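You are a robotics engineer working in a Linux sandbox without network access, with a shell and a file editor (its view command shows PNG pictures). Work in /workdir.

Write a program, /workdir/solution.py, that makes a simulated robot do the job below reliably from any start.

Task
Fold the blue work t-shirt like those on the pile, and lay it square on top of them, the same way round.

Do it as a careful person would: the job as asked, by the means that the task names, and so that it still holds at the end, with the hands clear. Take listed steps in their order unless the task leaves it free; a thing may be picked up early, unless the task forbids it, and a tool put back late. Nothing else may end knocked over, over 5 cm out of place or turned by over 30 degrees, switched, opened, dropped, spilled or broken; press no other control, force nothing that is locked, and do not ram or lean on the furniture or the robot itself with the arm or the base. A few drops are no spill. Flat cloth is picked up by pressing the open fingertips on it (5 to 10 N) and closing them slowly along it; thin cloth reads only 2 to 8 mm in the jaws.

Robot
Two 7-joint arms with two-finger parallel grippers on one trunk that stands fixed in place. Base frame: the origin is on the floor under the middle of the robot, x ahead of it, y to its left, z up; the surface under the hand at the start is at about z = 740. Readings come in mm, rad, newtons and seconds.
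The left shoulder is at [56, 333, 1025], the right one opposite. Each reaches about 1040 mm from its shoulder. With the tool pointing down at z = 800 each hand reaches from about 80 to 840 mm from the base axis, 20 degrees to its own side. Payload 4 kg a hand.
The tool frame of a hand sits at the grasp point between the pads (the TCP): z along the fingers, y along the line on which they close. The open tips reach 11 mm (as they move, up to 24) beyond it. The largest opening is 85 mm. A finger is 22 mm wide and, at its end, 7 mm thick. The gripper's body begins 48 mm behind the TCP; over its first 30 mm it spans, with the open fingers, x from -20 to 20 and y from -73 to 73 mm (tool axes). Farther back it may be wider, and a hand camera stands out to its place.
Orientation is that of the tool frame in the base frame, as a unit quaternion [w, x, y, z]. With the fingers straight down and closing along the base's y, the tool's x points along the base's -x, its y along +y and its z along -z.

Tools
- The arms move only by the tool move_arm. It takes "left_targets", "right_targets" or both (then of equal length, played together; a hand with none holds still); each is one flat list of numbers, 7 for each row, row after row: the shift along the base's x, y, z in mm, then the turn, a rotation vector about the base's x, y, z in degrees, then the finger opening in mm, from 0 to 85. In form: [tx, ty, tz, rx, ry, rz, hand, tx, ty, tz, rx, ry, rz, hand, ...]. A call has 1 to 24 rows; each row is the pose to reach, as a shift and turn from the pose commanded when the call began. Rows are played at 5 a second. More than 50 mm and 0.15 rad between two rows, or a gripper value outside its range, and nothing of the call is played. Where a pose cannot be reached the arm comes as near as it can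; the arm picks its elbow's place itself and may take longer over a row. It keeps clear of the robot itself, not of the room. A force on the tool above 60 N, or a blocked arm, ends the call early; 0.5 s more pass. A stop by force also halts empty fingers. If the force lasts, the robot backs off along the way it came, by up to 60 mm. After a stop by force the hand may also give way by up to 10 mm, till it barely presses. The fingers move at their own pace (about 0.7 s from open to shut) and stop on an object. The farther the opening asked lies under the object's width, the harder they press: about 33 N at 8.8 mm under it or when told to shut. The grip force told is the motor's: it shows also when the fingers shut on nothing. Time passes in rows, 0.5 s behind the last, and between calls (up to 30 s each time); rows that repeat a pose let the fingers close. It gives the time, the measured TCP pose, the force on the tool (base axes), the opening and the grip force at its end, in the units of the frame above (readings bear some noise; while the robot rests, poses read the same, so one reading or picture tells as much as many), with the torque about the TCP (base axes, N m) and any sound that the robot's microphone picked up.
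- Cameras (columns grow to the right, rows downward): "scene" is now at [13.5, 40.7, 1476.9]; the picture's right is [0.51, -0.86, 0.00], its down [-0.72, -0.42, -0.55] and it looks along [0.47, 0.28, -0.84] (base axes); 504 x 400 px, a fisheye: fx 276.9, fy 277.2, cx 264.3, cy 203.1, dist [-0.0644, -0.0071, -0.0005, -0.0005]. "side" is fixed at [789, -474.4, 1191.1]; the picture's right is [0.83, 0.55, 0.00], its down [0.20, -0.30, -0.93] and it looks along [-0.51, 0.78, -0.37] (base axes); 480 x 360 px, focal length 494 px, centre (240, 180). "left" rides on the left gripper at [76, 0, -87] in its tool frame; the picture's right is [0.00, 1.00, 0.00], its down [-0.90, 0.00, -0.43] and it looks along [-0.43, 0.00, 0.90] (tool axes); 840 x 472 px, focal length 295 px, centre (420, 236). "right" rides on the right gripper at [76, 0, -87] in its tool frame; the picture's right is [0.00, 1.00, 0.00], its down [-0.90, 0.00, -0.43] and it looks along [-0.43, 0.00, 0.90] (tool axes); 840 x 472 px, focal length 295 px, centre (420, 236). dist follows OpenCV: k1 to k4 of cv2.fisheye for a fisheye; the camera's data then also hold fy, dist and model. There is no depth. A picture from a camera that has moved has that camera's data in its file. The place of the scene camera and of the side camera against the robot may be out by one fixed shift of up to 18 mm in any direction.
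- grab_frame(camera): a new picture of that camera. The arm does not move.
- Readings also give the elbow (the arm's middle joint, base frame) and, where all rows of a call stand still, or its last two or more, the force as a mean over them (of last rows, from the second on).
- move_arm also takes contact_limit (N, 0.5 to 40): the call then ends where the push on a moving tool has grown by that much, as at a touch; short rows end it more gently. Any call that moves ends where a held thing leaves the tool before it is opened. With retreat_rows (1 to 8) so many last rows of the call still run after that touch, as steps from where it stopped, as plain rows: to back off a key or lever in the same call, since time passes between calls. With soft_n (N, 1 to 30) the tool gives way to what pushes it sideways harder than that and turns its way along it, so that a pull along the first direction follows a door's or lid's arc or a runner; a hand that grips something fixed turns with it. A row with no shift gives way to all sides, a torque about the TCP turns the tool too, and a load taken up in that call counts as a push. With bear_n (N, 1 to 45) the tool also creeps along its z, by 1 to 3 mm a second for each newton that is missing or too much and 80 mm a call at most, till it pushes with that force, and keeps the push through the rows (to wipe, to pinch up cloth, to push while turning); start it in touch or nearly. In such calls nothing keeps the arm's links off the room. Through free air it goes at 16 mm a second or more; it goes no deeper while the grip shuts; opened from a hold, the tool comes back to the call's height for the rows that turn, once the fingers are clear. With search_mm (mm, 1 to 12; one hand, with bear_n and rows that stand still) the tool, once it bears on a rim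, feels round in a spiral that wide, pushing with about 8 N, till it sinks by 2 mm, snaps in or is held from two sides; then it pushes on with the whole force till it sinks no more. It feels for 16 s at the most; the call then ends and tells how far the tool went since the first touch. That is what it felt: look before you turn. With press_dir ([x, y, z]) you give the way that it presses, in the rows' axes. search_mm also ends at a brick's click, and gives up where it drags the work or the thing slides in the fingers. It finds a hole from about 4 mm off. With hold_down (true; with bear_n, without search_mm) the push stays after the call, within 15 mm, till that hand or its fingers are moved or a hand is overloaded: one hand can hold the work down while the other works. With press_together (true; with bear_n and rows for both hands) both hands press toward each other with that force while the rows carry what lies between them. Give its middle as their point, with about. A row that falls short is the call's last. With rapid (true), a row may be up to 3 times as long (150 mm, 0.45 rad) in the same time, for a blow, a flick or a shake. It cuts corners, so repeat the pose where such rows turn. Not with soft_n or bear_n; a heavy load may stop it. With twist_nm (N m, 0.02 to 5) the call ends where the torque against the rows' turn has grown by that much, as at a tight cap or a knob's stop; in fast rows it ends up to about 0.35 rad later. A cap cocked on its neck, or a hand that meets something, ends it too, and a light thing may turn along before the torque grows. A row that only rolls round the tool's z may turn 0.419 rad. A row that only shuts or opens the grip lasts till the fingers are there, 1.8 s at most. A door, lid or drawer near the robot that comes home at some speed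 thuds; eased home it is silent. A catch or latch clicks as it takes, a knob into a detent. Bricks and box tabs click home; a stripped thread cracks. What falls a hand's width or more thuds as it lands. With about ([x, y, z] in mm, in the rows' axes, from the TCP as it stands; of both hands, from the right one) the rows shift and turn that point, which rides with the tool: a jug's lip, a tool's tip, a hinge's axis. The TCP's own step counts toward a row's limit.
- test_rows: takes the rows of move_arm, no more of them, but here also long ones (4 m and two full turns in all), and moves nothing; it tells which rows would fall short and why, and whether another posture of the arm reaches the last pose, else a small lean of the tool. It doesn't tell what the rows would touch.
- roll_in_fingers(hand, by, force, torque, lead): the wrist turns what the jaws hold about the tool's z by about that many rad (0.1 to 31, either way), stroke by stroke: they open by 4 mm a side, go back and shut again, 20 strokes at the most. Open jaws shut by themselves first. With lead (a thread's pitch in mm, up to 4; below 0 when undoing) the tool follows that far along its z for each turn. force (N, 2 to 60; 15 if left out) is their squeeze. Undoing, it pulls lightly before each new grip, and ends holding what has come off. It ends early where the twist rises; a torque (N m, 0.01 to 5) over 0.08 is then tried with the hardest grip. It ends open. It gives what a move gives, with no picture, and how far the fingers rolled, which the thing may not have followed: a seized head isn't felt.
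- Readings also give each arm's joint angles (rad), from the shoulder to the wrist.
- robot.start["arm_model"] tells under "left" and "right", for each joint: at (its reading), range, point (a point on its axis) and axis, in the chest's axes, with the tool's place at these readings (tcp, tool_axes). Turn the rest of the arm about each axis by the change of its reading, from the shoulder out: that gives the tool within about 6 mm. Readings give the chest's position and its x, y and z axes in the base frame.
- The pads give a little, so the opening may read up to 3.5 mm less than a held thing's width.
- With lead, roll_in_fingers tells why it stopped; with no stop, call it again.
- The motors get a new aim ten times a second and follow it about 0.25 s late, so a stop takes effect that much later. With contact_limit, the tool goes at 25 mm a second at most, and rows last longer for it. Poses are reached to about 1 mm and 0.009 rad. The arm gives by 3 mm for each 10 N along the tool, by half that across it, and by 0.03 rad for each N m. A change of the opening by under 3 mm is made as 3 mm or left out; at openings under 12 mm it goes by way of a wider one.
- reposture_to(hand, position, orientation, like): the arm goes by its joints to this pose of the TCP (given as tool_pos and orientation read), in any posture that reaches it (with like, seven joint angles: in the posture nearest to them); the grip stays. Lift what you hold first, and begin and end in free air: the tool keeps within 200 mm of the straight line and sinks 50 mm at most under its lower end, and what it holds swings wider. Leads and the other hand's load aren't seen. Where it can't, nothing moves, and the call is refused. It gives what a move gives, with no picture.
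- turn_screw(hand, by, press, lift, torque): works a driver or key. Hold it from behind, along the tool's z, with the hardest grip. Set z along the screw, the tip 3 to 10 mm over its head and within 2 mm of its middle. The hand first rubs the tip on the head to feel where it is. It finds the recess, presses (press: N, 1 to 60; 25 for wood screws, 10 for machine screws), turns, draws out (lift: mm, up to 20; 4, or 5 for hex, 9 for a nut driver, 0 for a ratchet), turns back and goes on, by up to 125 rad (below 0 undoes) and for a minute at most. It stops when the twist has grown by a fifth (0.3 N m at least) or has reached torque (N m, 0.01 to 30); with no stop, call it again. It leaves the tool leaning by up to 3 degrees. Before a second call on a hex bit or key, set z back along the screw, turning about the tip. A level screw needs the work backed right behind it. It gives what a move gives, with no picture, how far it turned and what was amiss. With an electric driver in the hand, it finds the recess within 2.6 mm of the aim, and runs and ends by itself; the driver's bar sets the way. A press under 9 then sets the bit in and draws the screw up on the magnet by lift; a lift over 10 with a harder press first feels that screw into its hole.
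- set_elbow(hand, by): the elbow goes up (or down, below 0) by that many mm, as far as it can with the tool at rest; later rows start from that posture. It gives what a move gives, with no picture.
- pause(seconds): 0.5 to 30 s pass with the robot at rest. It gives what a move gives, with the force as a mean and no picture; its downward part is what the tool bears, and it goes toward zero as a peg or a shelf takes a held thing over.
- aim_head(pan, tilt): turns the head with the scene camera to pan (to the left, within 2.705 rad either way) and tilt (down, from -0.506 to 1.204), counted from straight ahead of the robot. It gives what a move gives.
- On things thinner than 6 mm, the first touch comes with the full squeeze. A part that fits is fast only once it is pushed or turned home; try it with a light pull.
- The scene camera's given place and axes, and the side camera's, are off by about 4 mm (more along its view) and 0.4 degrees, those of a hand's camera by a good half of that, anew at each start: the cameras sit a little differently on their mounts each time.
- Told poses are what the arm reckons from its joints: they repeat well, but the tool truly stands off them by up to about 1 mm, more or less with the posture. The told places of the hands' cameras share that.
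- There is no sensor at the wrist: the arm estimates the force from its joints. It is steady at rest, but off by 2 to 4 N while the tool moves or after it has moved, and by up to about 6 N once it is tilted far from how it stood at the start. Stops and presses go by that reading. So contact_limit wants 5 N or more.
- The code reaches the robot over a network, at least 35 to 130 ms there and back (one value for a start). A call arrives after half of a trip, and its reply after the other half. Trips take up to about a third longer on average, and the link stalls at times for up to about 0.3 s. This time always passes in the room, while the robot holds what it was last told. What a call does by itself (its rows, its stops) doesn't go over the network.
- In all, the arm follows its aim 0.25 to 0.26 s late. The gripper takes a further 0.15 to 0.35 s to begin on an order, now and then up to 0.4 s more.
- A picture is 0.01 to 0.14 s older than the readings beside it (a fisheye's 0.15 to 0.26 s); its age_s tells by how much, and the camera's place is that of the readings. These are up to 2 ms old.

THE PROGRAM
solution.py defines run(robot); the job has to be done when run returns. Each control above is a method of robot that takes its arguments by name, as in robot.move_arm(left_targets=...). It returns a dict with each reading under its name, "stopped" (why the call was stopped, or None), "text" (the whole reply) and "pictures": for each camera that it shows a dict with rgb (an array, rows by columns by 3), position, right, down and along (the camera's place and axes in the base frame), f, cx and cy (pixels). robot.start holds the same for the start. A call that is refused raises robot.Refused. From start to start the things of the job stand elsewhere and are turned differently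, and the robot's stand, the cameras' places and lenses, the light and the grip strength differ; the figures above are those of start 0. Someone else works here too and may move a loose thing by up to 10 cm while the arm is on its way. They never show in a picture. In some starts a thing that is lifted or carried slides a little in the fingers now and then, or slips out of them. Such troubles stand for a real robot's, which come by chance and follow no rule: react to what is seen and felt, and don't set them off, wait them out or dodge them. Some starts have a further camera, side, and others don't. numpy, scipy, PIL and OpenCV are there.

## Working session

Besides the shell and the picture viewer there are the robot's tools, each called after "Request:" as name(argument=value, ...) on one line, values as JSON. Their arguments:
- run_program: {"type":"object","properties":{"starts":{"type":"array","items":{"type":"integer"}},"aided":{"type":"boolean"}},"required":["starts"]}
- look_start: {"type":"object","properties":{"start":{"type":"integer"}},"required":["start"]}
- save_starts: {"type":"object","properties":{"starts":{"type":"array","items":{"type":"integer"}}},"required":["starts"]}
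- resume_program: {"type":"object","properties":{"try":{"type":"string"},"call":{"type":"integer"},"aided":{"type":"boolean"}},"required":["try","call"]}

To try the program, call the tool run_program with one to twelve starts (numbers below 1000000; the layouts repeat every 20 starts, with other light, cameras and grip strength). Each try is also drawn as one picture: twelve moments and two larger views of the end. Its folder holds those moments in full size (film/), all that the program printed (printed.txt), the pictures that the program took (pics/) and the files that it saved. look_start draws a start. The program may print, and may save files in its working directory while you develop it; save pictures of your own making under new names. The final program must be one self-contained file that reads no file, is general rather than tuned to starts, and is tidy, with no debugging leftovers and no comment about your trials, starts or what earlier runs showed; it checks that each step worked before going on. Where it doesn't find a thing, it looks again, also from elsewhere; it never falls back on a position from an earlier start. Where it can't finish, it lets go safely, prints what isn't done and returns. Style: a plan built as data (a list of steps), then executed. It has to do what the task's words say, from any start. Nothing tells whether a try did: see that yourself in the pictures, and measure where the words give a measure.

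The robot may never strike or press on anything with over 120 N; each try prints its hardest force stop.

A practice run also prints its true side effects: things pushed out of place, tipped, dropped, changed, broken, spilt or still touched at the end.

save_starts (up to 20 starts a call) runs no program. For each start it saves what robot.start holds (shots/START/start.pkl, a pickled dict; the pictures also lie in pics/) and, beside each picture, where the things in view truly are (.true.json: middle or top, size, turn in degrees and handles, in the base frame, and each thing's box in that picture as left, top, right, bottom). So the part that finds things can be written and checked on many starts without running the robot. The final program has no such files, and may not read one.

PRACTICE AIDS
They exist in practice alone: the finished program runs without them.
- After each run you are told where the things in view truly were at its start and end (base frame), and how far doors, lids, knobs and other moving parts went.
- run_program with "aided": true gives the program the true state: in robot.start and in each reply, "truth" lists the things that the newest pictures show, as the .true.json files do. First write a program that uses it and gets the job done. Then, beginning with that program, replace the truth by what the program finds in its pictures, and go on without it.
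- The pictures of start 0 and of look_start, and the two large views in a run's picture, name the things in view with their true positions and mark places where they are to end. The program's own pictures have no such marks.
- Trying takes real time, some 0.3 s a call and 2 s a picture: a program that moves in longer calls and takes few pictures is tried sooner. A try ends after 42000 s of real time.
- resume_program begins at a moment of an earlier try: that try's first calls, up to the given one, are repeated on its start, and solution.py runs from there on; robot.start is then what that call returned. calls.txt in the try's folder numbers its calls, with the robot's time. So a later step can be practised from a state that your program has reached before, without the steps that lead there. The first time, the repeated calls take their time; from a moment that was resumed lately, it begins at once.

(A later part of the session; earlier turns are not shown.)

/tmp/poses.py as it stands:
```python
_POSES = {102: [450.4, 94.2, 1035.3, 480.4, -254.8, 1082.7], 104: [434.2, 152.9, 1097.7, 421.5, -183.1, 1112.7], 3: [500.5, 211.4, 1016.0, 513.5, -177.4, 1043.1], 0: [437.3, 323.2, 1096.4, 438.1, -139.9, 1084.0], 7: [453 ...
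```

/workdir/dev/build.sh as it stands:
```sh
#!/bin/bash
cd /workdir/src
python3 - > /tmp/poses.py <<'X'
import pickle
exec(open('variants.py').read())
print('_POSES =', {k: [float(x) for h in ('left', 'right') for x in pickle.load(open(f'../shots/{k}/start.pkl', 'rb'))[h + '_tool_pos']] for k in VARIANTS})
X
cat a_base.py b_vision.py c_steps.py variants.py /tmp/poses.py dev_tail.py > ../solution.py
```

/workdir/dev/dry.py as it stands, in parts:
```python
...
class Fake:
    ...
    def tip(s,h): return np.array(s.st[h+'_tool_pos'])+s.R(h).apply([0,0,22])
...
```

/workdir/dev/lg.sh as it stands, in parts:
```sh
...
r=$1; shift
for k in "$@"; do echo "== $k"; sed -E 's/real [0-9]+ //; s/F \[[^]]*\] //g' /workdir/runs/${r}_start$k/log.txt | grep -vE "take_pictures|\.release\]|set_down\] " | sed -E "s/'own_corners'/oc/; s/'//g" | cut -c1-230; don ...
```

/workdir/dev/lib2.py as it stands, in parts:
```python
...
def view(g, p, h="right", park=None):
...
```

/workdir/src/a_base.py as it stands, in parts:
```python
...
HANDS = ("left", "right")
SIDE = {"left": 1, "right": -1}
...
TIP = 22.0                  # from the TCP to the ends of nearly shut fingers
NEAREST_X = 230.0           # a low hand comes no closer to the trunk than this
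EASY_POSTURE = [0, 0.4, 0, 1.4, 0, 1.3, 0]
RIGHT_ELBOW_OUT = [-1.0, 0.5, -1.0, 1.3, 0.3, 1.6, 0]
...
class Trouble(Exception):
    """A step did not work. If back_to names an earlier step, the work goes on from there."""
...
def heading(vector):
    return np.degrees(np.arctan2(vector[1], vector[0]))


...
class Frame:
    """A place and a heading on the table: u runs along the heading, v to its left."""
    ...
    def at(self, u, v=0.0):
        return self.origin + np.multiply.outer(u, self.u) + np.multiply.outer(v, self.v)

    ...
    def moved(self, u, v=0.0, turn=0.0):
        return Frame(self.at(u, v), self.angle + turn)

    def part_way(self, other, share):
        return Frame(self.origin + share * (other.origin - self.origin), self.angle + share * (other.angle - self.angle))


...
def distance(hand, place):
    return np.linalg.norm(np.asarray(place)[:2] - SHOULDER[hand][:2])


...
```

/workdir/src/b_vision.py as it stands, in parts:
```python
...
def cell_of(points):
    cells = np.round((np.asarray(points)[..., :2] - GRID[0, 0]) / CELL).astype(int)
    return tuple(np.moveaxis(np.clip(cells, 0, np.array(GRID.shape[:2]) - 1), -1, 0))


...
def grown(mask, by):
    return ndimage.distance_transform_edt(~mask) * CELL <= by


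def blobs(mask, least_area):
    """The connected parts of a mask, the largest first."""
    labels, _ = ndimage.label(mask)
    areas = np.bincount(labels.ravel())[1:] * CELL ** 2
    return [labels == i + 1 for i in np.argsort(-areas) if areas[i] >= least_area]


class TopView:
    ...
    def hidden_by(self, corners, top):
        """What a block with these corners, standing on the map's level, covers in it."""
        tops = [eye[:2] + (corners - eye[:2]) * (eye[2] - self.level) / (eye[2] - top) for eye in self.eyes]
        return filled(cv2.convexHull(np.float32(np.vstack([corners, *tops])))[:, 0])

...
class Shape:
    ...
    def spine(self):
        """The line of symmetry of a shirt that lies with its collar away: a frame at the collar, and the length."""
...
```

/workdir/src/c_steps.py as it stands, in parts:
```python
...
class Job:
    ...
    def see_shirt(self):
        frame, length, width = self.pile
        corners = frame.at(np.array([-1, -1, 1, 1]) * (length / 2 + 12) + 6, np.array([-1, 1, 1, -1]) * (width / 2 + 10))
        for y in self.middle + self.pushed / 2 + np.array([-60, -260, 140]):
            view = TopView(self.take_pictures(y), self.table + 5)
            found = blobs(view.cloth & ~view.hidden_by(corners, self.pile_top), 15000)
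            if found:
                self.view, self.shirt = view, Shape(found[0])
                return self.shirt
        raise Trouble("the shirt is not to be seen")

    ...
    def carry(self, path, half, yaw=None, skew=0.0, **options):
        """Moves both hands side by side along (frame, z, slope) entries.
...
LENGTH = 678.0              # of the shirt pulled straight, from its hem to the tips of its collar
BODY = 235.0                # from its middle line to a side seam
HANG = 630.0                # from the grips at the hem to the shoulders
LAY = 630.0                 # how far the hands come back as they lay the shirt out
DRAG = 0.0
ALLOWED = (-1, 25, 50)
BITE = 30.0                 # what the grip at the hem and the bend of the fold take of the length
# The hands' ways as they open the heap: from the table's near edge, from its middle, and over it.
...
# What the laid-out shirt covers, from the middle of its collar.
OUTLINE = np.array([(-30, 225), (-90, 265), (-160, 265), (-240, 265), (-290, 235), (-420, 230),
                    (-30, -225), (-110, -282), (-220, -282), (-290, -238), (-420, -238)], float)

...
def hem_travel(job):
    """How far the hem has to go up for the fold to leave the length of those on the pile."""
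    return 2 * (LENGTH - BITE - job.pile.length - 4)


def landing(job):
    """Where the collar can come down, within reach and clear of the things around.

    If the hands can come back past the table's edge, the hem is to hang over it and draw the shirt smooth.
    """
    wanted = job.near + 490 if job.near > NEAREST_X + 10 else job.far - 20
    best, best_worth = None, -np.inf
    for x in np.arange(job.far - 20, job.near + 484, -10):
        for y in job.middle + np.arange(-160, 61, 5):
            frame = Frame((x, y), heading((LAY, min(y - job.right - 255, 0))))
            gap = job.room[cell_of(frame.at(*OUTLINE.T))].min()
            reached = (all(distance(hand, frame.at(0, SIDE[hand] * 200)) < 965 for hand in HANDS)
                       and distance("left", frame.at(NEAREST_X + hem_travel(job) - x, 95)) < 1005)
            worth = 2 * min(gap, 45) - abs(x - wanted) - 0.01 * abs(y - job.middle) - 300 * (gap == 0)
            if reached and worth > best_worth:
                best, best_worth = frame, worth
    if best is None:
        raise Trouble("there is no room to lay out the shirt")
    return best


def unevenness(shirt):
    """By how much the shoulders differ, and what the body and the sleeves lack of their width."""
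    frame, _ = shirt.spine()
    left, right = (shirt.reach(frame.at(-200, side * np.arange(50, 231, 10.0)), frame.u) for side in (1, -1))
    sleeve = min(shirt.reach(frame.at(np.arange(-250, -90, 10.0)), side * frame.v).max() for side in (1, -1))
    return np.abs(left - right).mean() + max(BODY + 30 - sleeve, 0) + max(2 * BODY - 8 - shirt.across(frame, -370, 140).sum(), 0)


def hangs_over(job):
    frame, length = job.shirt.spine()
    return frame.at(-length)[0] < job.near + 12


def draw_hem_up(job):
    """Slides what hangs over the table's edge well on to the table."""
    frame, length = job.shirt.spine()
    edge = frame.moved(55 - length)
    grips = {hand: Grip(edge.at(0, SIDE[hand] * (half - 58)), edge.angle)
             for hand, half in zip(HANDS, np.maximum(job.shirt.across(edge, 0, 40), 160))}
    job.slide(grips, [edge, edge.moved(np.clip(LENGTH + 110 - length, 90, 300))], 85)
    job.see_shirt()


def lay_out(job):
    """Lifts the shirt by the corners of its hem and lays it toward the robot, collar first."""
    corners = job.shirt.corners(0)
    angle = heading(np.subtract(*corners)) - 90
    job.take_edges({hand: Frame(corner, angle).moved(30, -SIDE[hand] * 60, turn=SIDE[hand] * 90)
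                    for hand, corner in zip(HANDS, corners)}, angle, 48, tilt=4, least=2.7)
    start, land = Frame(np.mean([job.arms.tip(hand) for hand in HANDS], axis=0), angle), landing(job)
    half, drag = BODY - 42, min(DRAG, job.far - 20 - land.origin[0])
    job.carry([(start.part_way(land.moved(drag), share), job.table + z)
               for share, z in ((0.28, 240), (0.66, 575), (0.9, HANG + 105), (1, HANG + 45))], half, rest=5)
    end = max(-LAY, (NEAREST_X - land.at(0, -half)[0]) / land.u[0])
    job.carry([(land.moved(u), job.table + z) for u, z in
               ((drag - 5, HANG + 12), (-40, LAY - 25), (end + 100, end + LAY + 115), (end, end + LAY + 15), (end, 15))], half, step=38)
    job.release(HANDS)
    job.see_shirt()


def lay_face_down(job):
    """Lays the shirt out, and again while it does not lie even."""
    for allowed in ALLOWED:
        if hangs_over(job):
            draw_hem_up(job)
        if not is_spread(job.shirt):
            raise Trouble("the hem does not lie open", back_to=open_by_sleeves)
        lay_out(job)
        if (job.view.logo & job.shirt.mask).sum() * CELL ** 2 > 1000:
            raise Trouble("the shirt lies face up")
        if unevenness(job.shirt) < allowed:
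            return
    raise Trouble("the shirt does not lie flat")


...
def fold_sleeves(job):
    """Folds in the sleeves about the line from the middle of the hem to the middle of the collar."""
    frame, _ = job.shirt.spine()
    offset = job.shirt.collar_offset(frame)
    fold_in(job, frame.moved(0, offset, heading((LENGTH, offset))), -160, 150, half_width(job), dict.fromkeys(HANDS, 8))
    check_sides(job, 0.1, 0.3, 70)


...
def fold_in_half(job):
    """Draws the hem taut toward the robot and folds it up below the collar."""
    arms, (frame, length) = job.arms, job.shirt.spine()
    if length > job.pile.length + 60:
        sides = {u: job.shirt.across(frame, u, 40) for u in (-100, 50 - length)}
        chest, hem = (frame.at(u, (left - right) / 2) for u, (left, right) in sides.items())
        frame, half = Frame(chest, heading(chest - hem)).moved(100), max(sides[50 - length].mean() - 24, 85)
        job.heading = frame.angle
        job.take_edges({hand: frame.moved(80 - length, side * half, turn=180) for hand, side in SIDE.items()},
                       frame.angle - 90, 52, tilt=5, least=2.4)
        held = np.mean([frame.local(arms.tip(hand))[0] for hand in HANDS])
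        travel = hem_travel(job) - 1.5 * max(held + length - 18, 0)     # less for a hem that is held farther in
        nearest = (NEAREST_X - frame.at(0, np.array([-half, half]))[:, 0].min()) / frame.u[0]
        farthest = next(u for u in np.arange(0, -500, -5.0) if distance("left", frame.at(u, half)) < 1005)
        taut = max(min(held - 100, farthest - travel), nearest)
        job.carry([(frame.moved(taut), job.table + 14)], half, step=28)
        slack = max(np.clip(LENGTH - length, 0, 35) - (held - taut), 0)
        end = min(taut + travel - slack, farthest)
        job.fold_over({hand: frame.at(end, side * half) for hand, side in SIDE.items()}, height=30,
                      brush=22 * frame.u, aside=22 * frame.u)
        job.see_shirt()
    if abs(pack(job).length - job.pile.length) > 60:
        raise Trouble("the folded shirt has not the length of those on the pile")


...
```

```bash
cd /workdir && python3 - <<'X'
p='src/a_base.py'; s=open(p).read()
s=s.replace('''NEAREST_X = 230.0           # a low hand comes no closer to the trunk than this
''','''NEAREST_X = 230.0           # a hand works no closer to the trunk than this
OVER_MOUNT_X = 160.0        # here it is over the plate that bears the arms, which is as high as the table
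''')
open(p,'w').write(s)
p='src/c_steps.py'; s=open(p).read()
s=s.replace("DRAG = 0.0\nALLOWED = (-1, 25, 50)\n","DRAG = 25.0                 # how far the collar is drawn over the table, so that it lies straight\n")
s=s.replace("for allowed in ALLOWED:","for allowed in (16, 24, 45):")
s=s.replace('''            found = blobs(view.cloth & ~view.hidden_by(corners, self.pile_top), 15000)
''','''            pile = view.hidden_by(corners, self.pile_top)
            cloth = view.cloth & ~pile
            slivers = grown(pile, 12) & ~ndimage.binary_opening(cloth, iterations=4)
            found = blobs(cloth & ~slivers, 15000)
''')
a=s.index('def landing(job):'); b=s.index('def unevenness')
s=s[:a]+'''def landing(job):
    """Where the collar can come down, within reach and clear of the things around, and how far the hands then go.

    If there is a gap before the table, the hem is to hang in it and draw the shirt smooth.
    """
    stop, wanted = (NEAREST_X, job.near + 490) if job.near > NEAREST_X + 10 else (OVER_MOUNT_X, OVER_MOUNT_X + LAY)
    best, best_worth = None, -np.inf
    for x in np.arange(wanted, job.far - 20 - DRAG, 10):
        for y in job.middle + np.arange(-160, 61, 5):
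            frame = Frame((x, y), heading((LAY, min(y - job.right - 255, 0))))
            gap = job.room[cell_of(frame.at(*OUTLINE.T))].min()
            reached = (all(distance(hand, frame.at(DRAG, SIDE[hand] * 200)) < 965 for hand in HANDS)
                       and distance("left", frame.at(NEAREST_X + hem_travel(job) - x, 95)) < 1005)
            worth = 2 * min(gap, 30) - abs(x - wanted) - 0.3 * abs(y - job.middle) - 300 * (gap == 0)
            if reached and worth > best_worth:
                best, best_worth = frame, worth
    if best is None:
        raise Trouble("there is no room to lay out the shirt")
    return best, max(-LAY, (stop - best.at(0, -200)[0]) / best.u[0])


'''+s[b:]
s=s.replace('''    start, land = Frame(np.mean([job.arms.tip(hand) for hand in HANDS], axis=0), angle), landing(job)
    half, drag = BODY - 42, min(DRAG, job.far - 20 - land.origin[0])
    job.carry([(start.part_way(land.moved(drag), share), job.table + z)''','''    start, (land, end), half = Frame(np.mean([job.arms.tip(hand) for hand in HANDS], axis=0), angle), landing(job), BODY - 42
    job.carry([(start.part_way(land.moved(DRAG), share), job.table + z)''')
s=s.replace('''    end = max(-LAY, (NEAREST_X - land.at(0, -half)[0]) / land.u[0])
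    job.carry([(land.moved(u), job.table + z) for u, z in
               ((drag - 5, HANG + 12), (-40, LAY - 25), (end + 100, end + LAY + 115), (end, end + LAY + 15), (end, 15))], half, step=38)
''','''    way_down = [(DRAG - 5, HANG + 12), (-40, LAY - 25), (end + 100, end + LAY + 115), (end, end + LAY + 15), (end, 15)]
    job.carry([(land.moved(u), job.table + z) for u, z in way_down], half, step=38)
''')
s=s.replace('''    edge = frame.moved(55 - length)
    grips''','''    edge = frame.moved(job.near + 55 - frame.origin[0])
    grips''')
s=s.replace('''    frame, length = job.shirt.spine()
    edge = frame.moved(job''','''    frame, _ = job.shirt.spine()
    edge = frame.moved(job''')
s=s.replace("edge.moved(np.clip(LENGTH + 110 - length, 90, 300))","edge.moved(np.clip(job.near + 100 + LENGTH - frame.origin[0], 90, 300))")
s=s.replace('''OUTLINE = np.array([(-30, 225), (-90, 265), (-160, 265), (-240, 265), (-290, 235), (-420, 230),
                    (-30, -225), (-110, -282), (-220, -282), (-290, -238), (-420, -238)], float)''','''OUTLINE = np.array([(u, side * v) for u, v in ((-30, 200), (-90, 270), (-160, 280), (-240, 270), (-290, 238), (-420, 238))
                    for side in (1, -1)], float)''')
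s=s.replace("slack = max(np.clip(LENGTH - length, 0, 35)","slack = max(np.clip(LENGTH - 20 - length, 0, 35)")
open(p,'w').write(s)
X
cat src/a_base.py src/b_vision.py src/c_steps.py > solution.py; python3 dev/dry.py 6 18 19 1 0 4 15 2>/dev/null | grep -v "^step"
```

```text
layout 6
    landing   [815. 124.] 0 515
    stand fold_in_half left
    pile bring_pile_near  [ 481. -134.]
    close lay_on_pile  132
    pile put_pile_back  [ 481. -344.]
done
   t 323
done
layout 18
    landing   [915.  24.] -2 615
    stand fold_sleeves left
    pile bring_pile_near  [ 481. -214.]
    close lay_on_pile  128
    pile put_pile_back  [ 481. -343.]
done
   t 323
done
layout 19
    landing   [915.  28.] -2 615
    stand fold_sleeves left
    lean turn_round left 27
    pile bring_pile_near  [ 481. -164.]
    close lay_on_pile  128
    pile put_pile_back  [ 481. -343.]
done
   t 329
done
layout 1
    landing   [815. 125.] 0 515
    pile bring_pile_near  [ 481. -143.]
    close lay_on_pile  135
    pile put_pile_back  [ 481. -344.]
done
   t 320
done
layout 0
    landing   [815. 125.] 0 515
    close fold_in_half  130
    close lay_on_pile  124
    close check_pile  128
done
   t 263
done
layout 4
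    landing   [915.  24.] -2 615
    stand fold_sleeves left
    close draw_in_seams  107
    close fold_in_half  120
    close lay_on_pile  124
done
   t 265
done
layout 15
    lean open_by_sleeves left 32
    landing   [814. 149.] 0 514
    lean draw_in_seams left 28
    stand fold_in_half left
    lean turn_round left 30
    pile bring_pile_near  [481. -67.]
    lean lay_on_pile left 48
    pile put_pile_back  [ 481. -276.]
done
   t 340
done
```

```bash
cd /workdir && python3 - <<'X'
p='src/a_base.py'; s=open(p).read()
s=s.replace('''OVER_MOUNT_X = 160.0        # here it is over the plate that bears the arms, which is as high as the table
''','')
open(p,'w').write(s)
p='src/c_steps.py'; s=open(p).read()
s=s.replace("else (OVER_MOUNT_X, OVER_MOUNT_X + LAY)","else (job.near - 10, job.near + LAY)")
s=s.replace("((-30, 200), (-90, 270), (-160, 280), (-240, 270), (-290, 238), (-420, 238))","((-30, 225), (-90, 270), (-220, 270), (-290, 232), (-420, 232))")
open(p,'w').write(s)
X
cat src/a_base.py src/b_vision.py src/c_steps.py > solution.py; python3 dev/dry.py 6 18 19 0 4 2>/dev/null | grep -v "^step"
```

```text
layout 6
    landing   [815. 124.] 0 515
    stand fold_in_half left
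    pile bring_pile_near  [ 481. -134.]
    close lay_on_pile  132
    pile put_pile_back  [ 481. -344.]
done
   t 323
done
layout 18
    landing   [955.   8.] -4 655
    stand fold_sleeves left
    pile bring_pile_near  [ 481. -214.]
    close lay_on_pile  128
    pile put_pile_back  [ 481. -343.]
done
   t 324
done
layout 19
    landing   [955. 124.] 0 655
    stand fold_sleeves left
    lean fold_in_half right 24
    stand fold_in_half left
    pile bring_pile_near  [ 481. -164.]
    close lay_on_pile  128
    pile put_pile_back  [ 481. -343.]
done
   t 327
done
layout 0
    landing   [815. 125.] 0 515
    close fold_in_half  130
    close lay_on_pile  124
    close check_pile  128
done
   t 263
done
layout 4
    landing   [955.   8.] -4 652
    stand fold_sleeves left
    close draw_in_seams  107
    close fold_in_half  120
    close lay_on_pile  124
done
   t 265
done
```

```bash
cd /workdir && sed -i 's/for x in np.arange(wanted, job.far - 20 - DRAG, 10):/for x in np.arange(job.near + 490, job.far - 20 - DRAG, 10):/' src/c_steps.py && dev/build.sh; python3 dev/dry.py 18 19 15 4 2>/dev/null | grep -v "^step"
```

```text
layout 18
    landing   [955.   8.] -4 655
    stand fold_sleeves left
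    pile bring_pile_near  [ 481. -214.]
    close lay_on_pile  128
    pile put_pile_back  [ 481. -343.]
   t 324
done
layout 19
    landing   [925.  12.] -3 625
    stand fold_sleeves left
    lean turn_round left 28
    pile bring_pile_near  [ 481. -164.]
    close lay_on_pile  128
    pile put_pile_back  [ 481. -343.]
   t 331
done
layout 15
    lean open_by_sleeves left 32
    landing   [814. 149.] 0 514
    lean draw_in_seams left 28
    stand fold_in_half left
    lean turn_round left 30
    pile bring_pile_near  [481. -67.]
    lean lay_on_pile left 48
    pile put_pile_back  [ 481. -276.]
   t 340
done
layout 4
    landing   [955.   8.] -4 652
    stand fold_sleeves left
    close draw_in_seams  107
    close fold_in_half  120
    close lay_on_pile  124
   t 265
done
```

Request:
run_program(starts=[179,164,174,175,173,167], aided=true)

```text
start 179: the program ran to its end; ended at 471 s after 215 calls; force stops 0; side effects: none; picture: runs/045_start179/film.png
truly, at the start (base frame, mm): blue work t-shirt middle [469.0, -403.0, 777.0], its own corners (two of the hem, then the upper outer ends) [[364.0, -421.0, 742.0], [470.0, -369.0, 742.0], [404.0, -272.0, 741.0], [410.0, -448.0, 741.0]], the middle of its top edge [596.0, -325.0, 742.0], 14% lying open; pot brush middle [634.0, 55.0, 802.0], turned -90.0 degrees; brush pot middle [536.0, 45.0, 765.0], turned -90.0 degrees; brush block middle [634.0, 55.0, 753.0], turned -90.0 degrees; brush pot leaflet middle [791.0, 72.0, 873.0], turned -90.0 degrees; pot strainer middle [520.0, 141.0, 760.0], turned -90.0 degrees; dust lid middle [608.0, 137.0, 750.0], turned -90.0 degrees; red towel middle [382.0, 147.0, 767.0], its own corners [[353.0, 168.0, 745.0], [309.0, 45.0, 745.0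], [459.0, 103.0, 768.0], [477.0, 265.0, 741.0]], 25% lying open; pot funnel middle [520.0, 223.0, 762.0], turned -90.0 degrees; steel tray middle [347.0, 137.0, 752.0], turned -90.0 degrees
truly, at the end (base frame, mm): blue work t-shirt middle [342.0, -788.0, 794.0], its own corners (two of the hem, then the upper outer ends) [[468.0, -713.0, 783.0], [481.0, -838.0, 788.0], [425.0, -856.0, 808.0], [410.0, -723.0, 801.0]], the middle of its top edge [523.0, -771.0, 782.0], 29% lying open

start 164: the program ran to its end; ended at 346 s after 160 calls; force stops 0; side effects: none; picture: runs/045_start164/film.png
truly, at the start (base frame, mm): blue work t-shirt middle [431.0, -20.0, 777.0], its own corners (two of the hem, then the upper outer ends) [[344.0, -82.0, 742.0], [418.0, 11.0, 742.0], [317.0, 70.0, 741.0], [397.0, -86.0, 741.0]], the middle of its top edge [513.0, 103.0, 742.0], 14% lying open; brush pot middle [536.0, 395.0, 765.0], turned -90.0 degrees; folded blue t-shirt middle [381.0, -452.0, 769.0], turned -89.0 degrees; pot brush middle [634.0, 405.0, 802.0], turned -90.0 degrees; folded blue t-shirt middle [398.0, -447.0, 749.0], turned -91.0 degrees; brush block middle [634.0, 405.0, 753.0], turned -90.0 degrees
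truly, at the end (base frame, mm): blue work t-shirt middle [357.0, -451.0, 794.0], its own corners (two of the hem, then the upper outer ends) [[475.0, -425.0, 788.0], [497.0, -487.0, 784.0], [407.0, -510.0, 804.0], [423.0, -394.0, 792.0]], the middle of its top edge [545.0, -440.0, 781.0], 28% lying open; red towel middle [382.0, 497.0, 767.0], its own corners [[353.0, 518.0, 745.0], [309.0, 395.0, 745.0], [459.0, 453.0, 768.0], [477.0, 615.0, 741.0]], 25% lying open; pot funnel middle [520.0, 573.0, 762.0], turned -90.0 degrees; steel tray middle [347.0, 487.0, 752.0], turned -90.0 degrees; pot strainer middle [520.0, 491.0, 760.0], turned -90.0 degrees; pot brush middle [634.0, 405.0, 802.0], turned -90.0 degrees; dust lid middle [608.0, 487.0, 750.0], turned -90.0 degrees; brush pot middle [536.0, 395.0, 765.0], turned -90.0 degrees

start 174: the program ran to its end; ended at 392 s after 192 calls; force stops 0; side effects: none; picture: runs/045_start174/film.png
truly, at the start (base frame, mm): blue work t-shirt middle [448.0, 8.0, 777.0], its own corners (two of the hem, then the upper outer ends) [[342.0, 12.0, 742.0], [456.0, 41.0, 742.0], [411.0, 150.0, 741.0], [381.0, -23.0, 741.0]], the middle of its top edge [588.0, 57.0, 742.0], 15% lying open; brush pot middle [536.0, 395.0, 765.0], turned -90.0 degrees; pot brush middle [634.0, 405.0, 802.0], turned -90.0 degrees; folded blue t-shirt middle [381.0, -452.0, 769.0], turned -89.0 degrees; folded blue t-shirt middle [398.0, -447.0, 749.0], turned -91.0 degrees
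truly, at the end (base frame, mm): blue work t-shirt middle [358.0, -446.0, 794.0], its own corners (two of the hem, then the upper outer ends) [[438.0, -355.0, 781.0], [463.0, -501.0, 791.0], [453.0, -493.0, 796.0], [414.0, -320.0, 799.0]], the middle of its top edge [551.0, -449.0, 783.0], 30% lying open; red towel middle [382.0, 497.0, 767.0], its own corners [[353.0, 518.0, 745.0], [309.0, 395.0, 745.0], [459.0, 453.0, 768.0], [477.0, 615.0, 741.0]], 25% lying open; pot funnel middle [520.0, 573.0, 762.0], turned -90.0 degrees; steel tray middle [347.0, 487.0, 752.0], turned -90.0 degrees; pot strainer middle [520.0, 491.0, 760.0], turned -90.0 degrees; pot brush middle [634.0, 405.0, 802.0], turned -90.0 degrees; dust lid middle [608.0, 487.0, 750.0], turned -90.0 degrees; brush pot middle [536.0, 395.0, 765.0], turned -90.0 degrees

start 175: the program ran to its end; ended at 475 s after 222 calls; force stops 0; side effects: none; picture: runs/045_start175/film.png
truly, at the start (base frame, mm): blue work t-shirt middle [612.0, -512.0, 777.0], its own corners (two of the hem, then the upper outer ends) [[508.0, -539.0, 742.0], [610.0, -478.0, 742.0], [536.0, -387.0, 741.0], [556.0, -561.0, 741.0]], the middle of its top edge [732.0, -425.0, 742.0], 14% lying open; red towel middle [533.0, 47.0, 767.0], its own corners [[503.0, 68.0, 745.0], [459.0, -55.0, 745.0], [609.0, 3.0, 768.0], [627.0, 165.0, 741.0]], 25% lying open; steel tray middle [497.0, 37.0, 752.0], turned -90.0 degrees
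truly, at the end (base frame, mm): blue work t-shirt middle [529.0, -883.0, 795.0], its own corners (two of the hem, then the upper outer ends) [[677.0, -807.0, 793.0], [652.0, -966.0, 784.0], [617.0, -994.0, 796.0], [605.0, -790.0, 797.0]], the middle of its top edge [714.0, -877.0, 781.0], 29% lying open

start 173: the program ran to its end; ended at 314 s after 160 calls; force stops 0; side effects: none; picture: runs/045_start173/film.png
truly, at the start (base frame, mm): blue work t-shirt middle [595.0, 124.0, 777.0], its own corners (two of the hem, then the upper outer ends) [[521.0, 47.0, 742.0], [576.0, 152.0, 742.0], [465.0, 190.0, 741.0], [574.0, 52.0, 741.0]], the middle of its top edge [651.0, 261.0, 742.0], 14% lying open; folded blue t-shirt middle [481.0, -352.0, 769.0], turned -89.0 degrees; folded blue t-shirt middle [498.0, -347.0, 749.0], turned -91.0 degrees
truly, at the end (base frame, mm): blue work t-shirt middle [450.0, -346.0, 792.0], its own corners (two of the hem, then the upper outer ends) [[576.0, -294.0, 791.0], [594.0, -389.0, 785.0], [540.0, -434.0, 795.0], [516.0, -298.0, 791.0]], the middle of its top edge [633.0, -318.0, 781.0], 28% lying open; red towel middle [483.0, 597.0, 767.0], its own corners [[453.0, 618.0, 745.0], [409.0, 495.0, 745.0], [559.0, 553.0, 768.0], [577.0, 714.0, 741.0]], 25% lying open; steel tray middle [447.0, 587.0, 752.0], turned -90.0 degrees; pot funnel middle [620.0, 673.0, 762.0], turned -90.0 degrees; pot strainer middle [620.0, 591.0, 760.0], turned -90.0 degrees

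start 167: the program ran to its end; ended at 267 s after 131 calls; force stops 0; side effects: none; picture: runs/045_start167/film.png
truly, at the start (base frame, mm): blue work t-shirt middle [539.0, -268.0, 777.0], its own corners (two of the hem, then the upper outer ends) [[459.0, -338.0, 742.0], [523.0, -239.0, 742.0], [416.0, -190.0, 741.0], [512.0, -337.0, 741.0]], the middle of its top edge [608.0, -137.0, 742.0], 14% lying open; red towel middle [433.0, 247.0, 767.0], its own corners [[403.0, 268.0, 745.0], [359.0, 145.0, 745.0], [509.0, 203.0, 768.0], [527.0, 364.0, 741.0]], 25% lying open
truly, at the end (base frame, mm): blue work t-shirt middle [592.0, -192.0, 748.0], its own corners (two of the hem, then the upper outer ends) [[230.0, -244.0, 764.0], [241.0, -147.0, 759.0], [775.0, -97.0, 782.0], [769.0, -251.0, 760.0]], the middle of its top edge [893.0, -205.0, 742.0], 50% lying open; steel tray middle [397.0, 237.0, 752.0], turned -90.0 degrees; red towel middle [433.0, 247.0, 767.0], its own corners [[403.0, 268.0, 745.0], [359.0, 145.0, 745.0], [509.0, 203.0, 768.0], [527.0, 364.0, 741.0]], 25% lying open; brush pot middle [586.0, 145.0, 765.0], turned -90.0 degrees
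```

```bash
cd /workdir; for k in 179 164 174 175 173 167; do echo == $k; grep -E "trouble|^done|not done|Error" runs/045_start$k/log.txt; done; ls runs/045_start179/pics | wc -l; python3 dev/ends.py 045 520 179 164 174 175 173
```

```text
== 179
done
== 164
done
== 174
done
== 175
done
== 173
done
== 167
trouble: an arm did not get through (49 mm short)
trouble: an arm did not get through (52 mm short)
trouble: an arm did not get through (56 mm short)
not done: fold it in half; turn it round on the table; bring the pile within reach; lay the shirt on the pile; check how it lies; put the pile back in its place
132
179 pile box 359x277 at [-2.  3.] turn -0.6 | extent u -183 176 v -136 143 | own 357x279 fill 0.95
179 end box 380x276 at [-18.  19.] turn 3.4 | extent u -214 167 v -123 162 | own 381x289 fill 0.89
164 pile box 365x275 at [7. 1.] turn 0.8 | extent u -179 188 v -137 141 | own 368x281 fill 0.92
164 end box 378x270 at [4. 3.] turn 1.5 | extent u -189 194 v -142 139 | own 381x278 fill 0.91
174 pile box 362x272 at [1. 2.] turn 1.3 | extent u -185 180 v -133 141 | own 367x279 fill 0.91
174 end box 380x290 at [-2.  5.] turn 1.1 | extent u -195 190 v -141 160 | own 383x303 fill 0.88
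175 pile box 360x288 at [3. 0.] turn -1.7 | extent u -177 180 v -146 147 | own 359x288 fill 0.94
175 end box 366x306 at [19. 17.] turn -3.4 | extent u -168 203 v -146 171 | own 366x316 fill 0.90
173 pile box 358x272 at [-3.  3.] turn 0.0 | extent u -184 174 v -135 141 | own 358x275 fill 0.94
173 end box 364x273 at [-12.   9.] turn 2.5 | extent u -205 170 v -129 153 | own 372x284 fill 0.90
```

View /workdir/v/m.png

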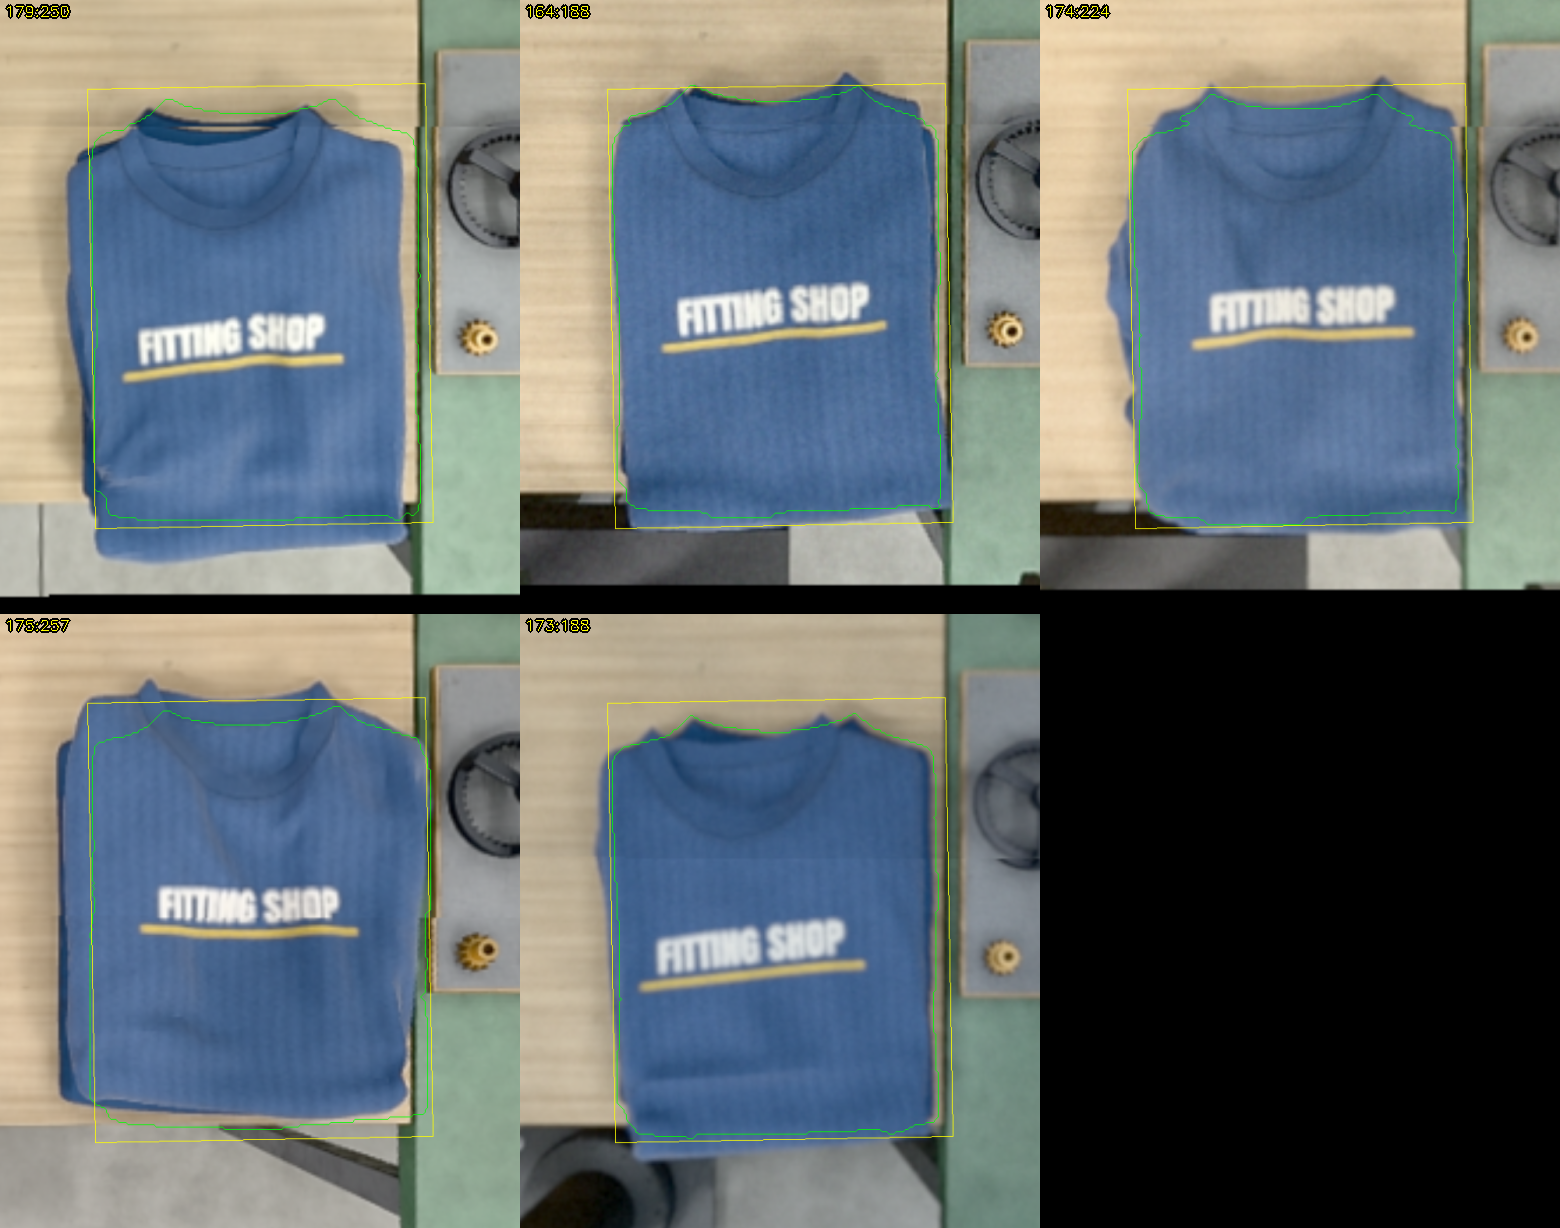

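```bash
cd /workdir && sed -E 's/real [0-9]+ //' runs/045_start167/log.txt | sed -n '/fold it in half/,$p' | head -12 | cut -c1-520; PAD=1 python3 dev/looks.py 045 9 220 167:4:13 174:4:13 179:4:13 175:4:13 173:4:13 164:4:13
```

```text
step: fold it in half
106 [take_edges.set_down] t 228.6  | l [281, -103, 858] lean 3 F [-2.8, -1.1, 0.3] w 51.9 g 0.1 | r [281, -293, 859] lean 4 F [-0.6, -0.6, 0.0] w 51.9 g 0.2
109 [take_edges.set_down] t 230.5  | l [281, -102, 794] lean 3 F [-2.3, -0.9, -0.9] w 51.9 g 0.0 | r [282, -293, 805] lean 18 F [0.1, -1.7, -1.1] w 51.9 g 0.0 right hand out of reach, approached as far as the arm can: row 3 (row 3: the arm would meet the other arm; short by 7.0 mm and 0.035 rad)
trouble: an arm did not get through (49 mm short)
110 [run.let_go] t 231.7  | l [281, -102, 794] lean 3 F [-3.8, 1.8, -0.5] w 39.9 g 0.0 | r [282, -293, 805] lean 18 F [-0.1, -1.8, -1.4] w 39.9 g 0.1
111 [run.let_go] t 233.0  | l [282, -101, 861] lean 3 F [-1.0, 0.4, -2.1] w 39.9 g 0.1 | r [282, -292, 861] lean 4 F [0.3, -0.5, -0.6] w 39.9 g 0.1
step: fold it in half
112 [see_shirt.take_pictures] t 238.0  | l [390, 606, 1100] lean 0 F [-3.0, -1.6, 0.6] w 39.9 g 0.2 | r [355, -273, 1199] lean 6 F [-0.3, 0.3, -0.8] w 85.2 g 0.1
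114 [see_shirt.take_pictures] t 239.4  | r [476, -273, 1237] lean 28 F [-0.2, 0.5, 1.1] w 85.2 g 0.1
     truth {'centre': [592, -192, 748], 'top_z': 784, 'own_corners': [[230, -244, 764], [241, -147, 759], [775, -97, 782], [769, -251, 760]], 'neck': [893, -205, 742]} 0.5 pic 115
116 [take_edges.set_down] t 245.6  | l [282, -102, 862] lean 3 F [-2.5, 0.9, -2.2] w 51.9 g 0.0 | r [282, -292, 861] lean 4 F [0.7, -0.4, 0.4] w 52.5 g 0.0
119 [take_edges.set_down] t 247.4  | l [283, -102, 800] lean 3 F [-3.8, 1.4, 2.2] w 51.9 g 0.1 | r [282, -292, 808] lean 18 F [0.1, -3.3, -3.1] w 52.5 g 0.1 right hand out of reach, approached as far as the arm can: row 3 (row 3: the arm would meet the other arm; short by 8.0 mm and 0.035 rad)
```

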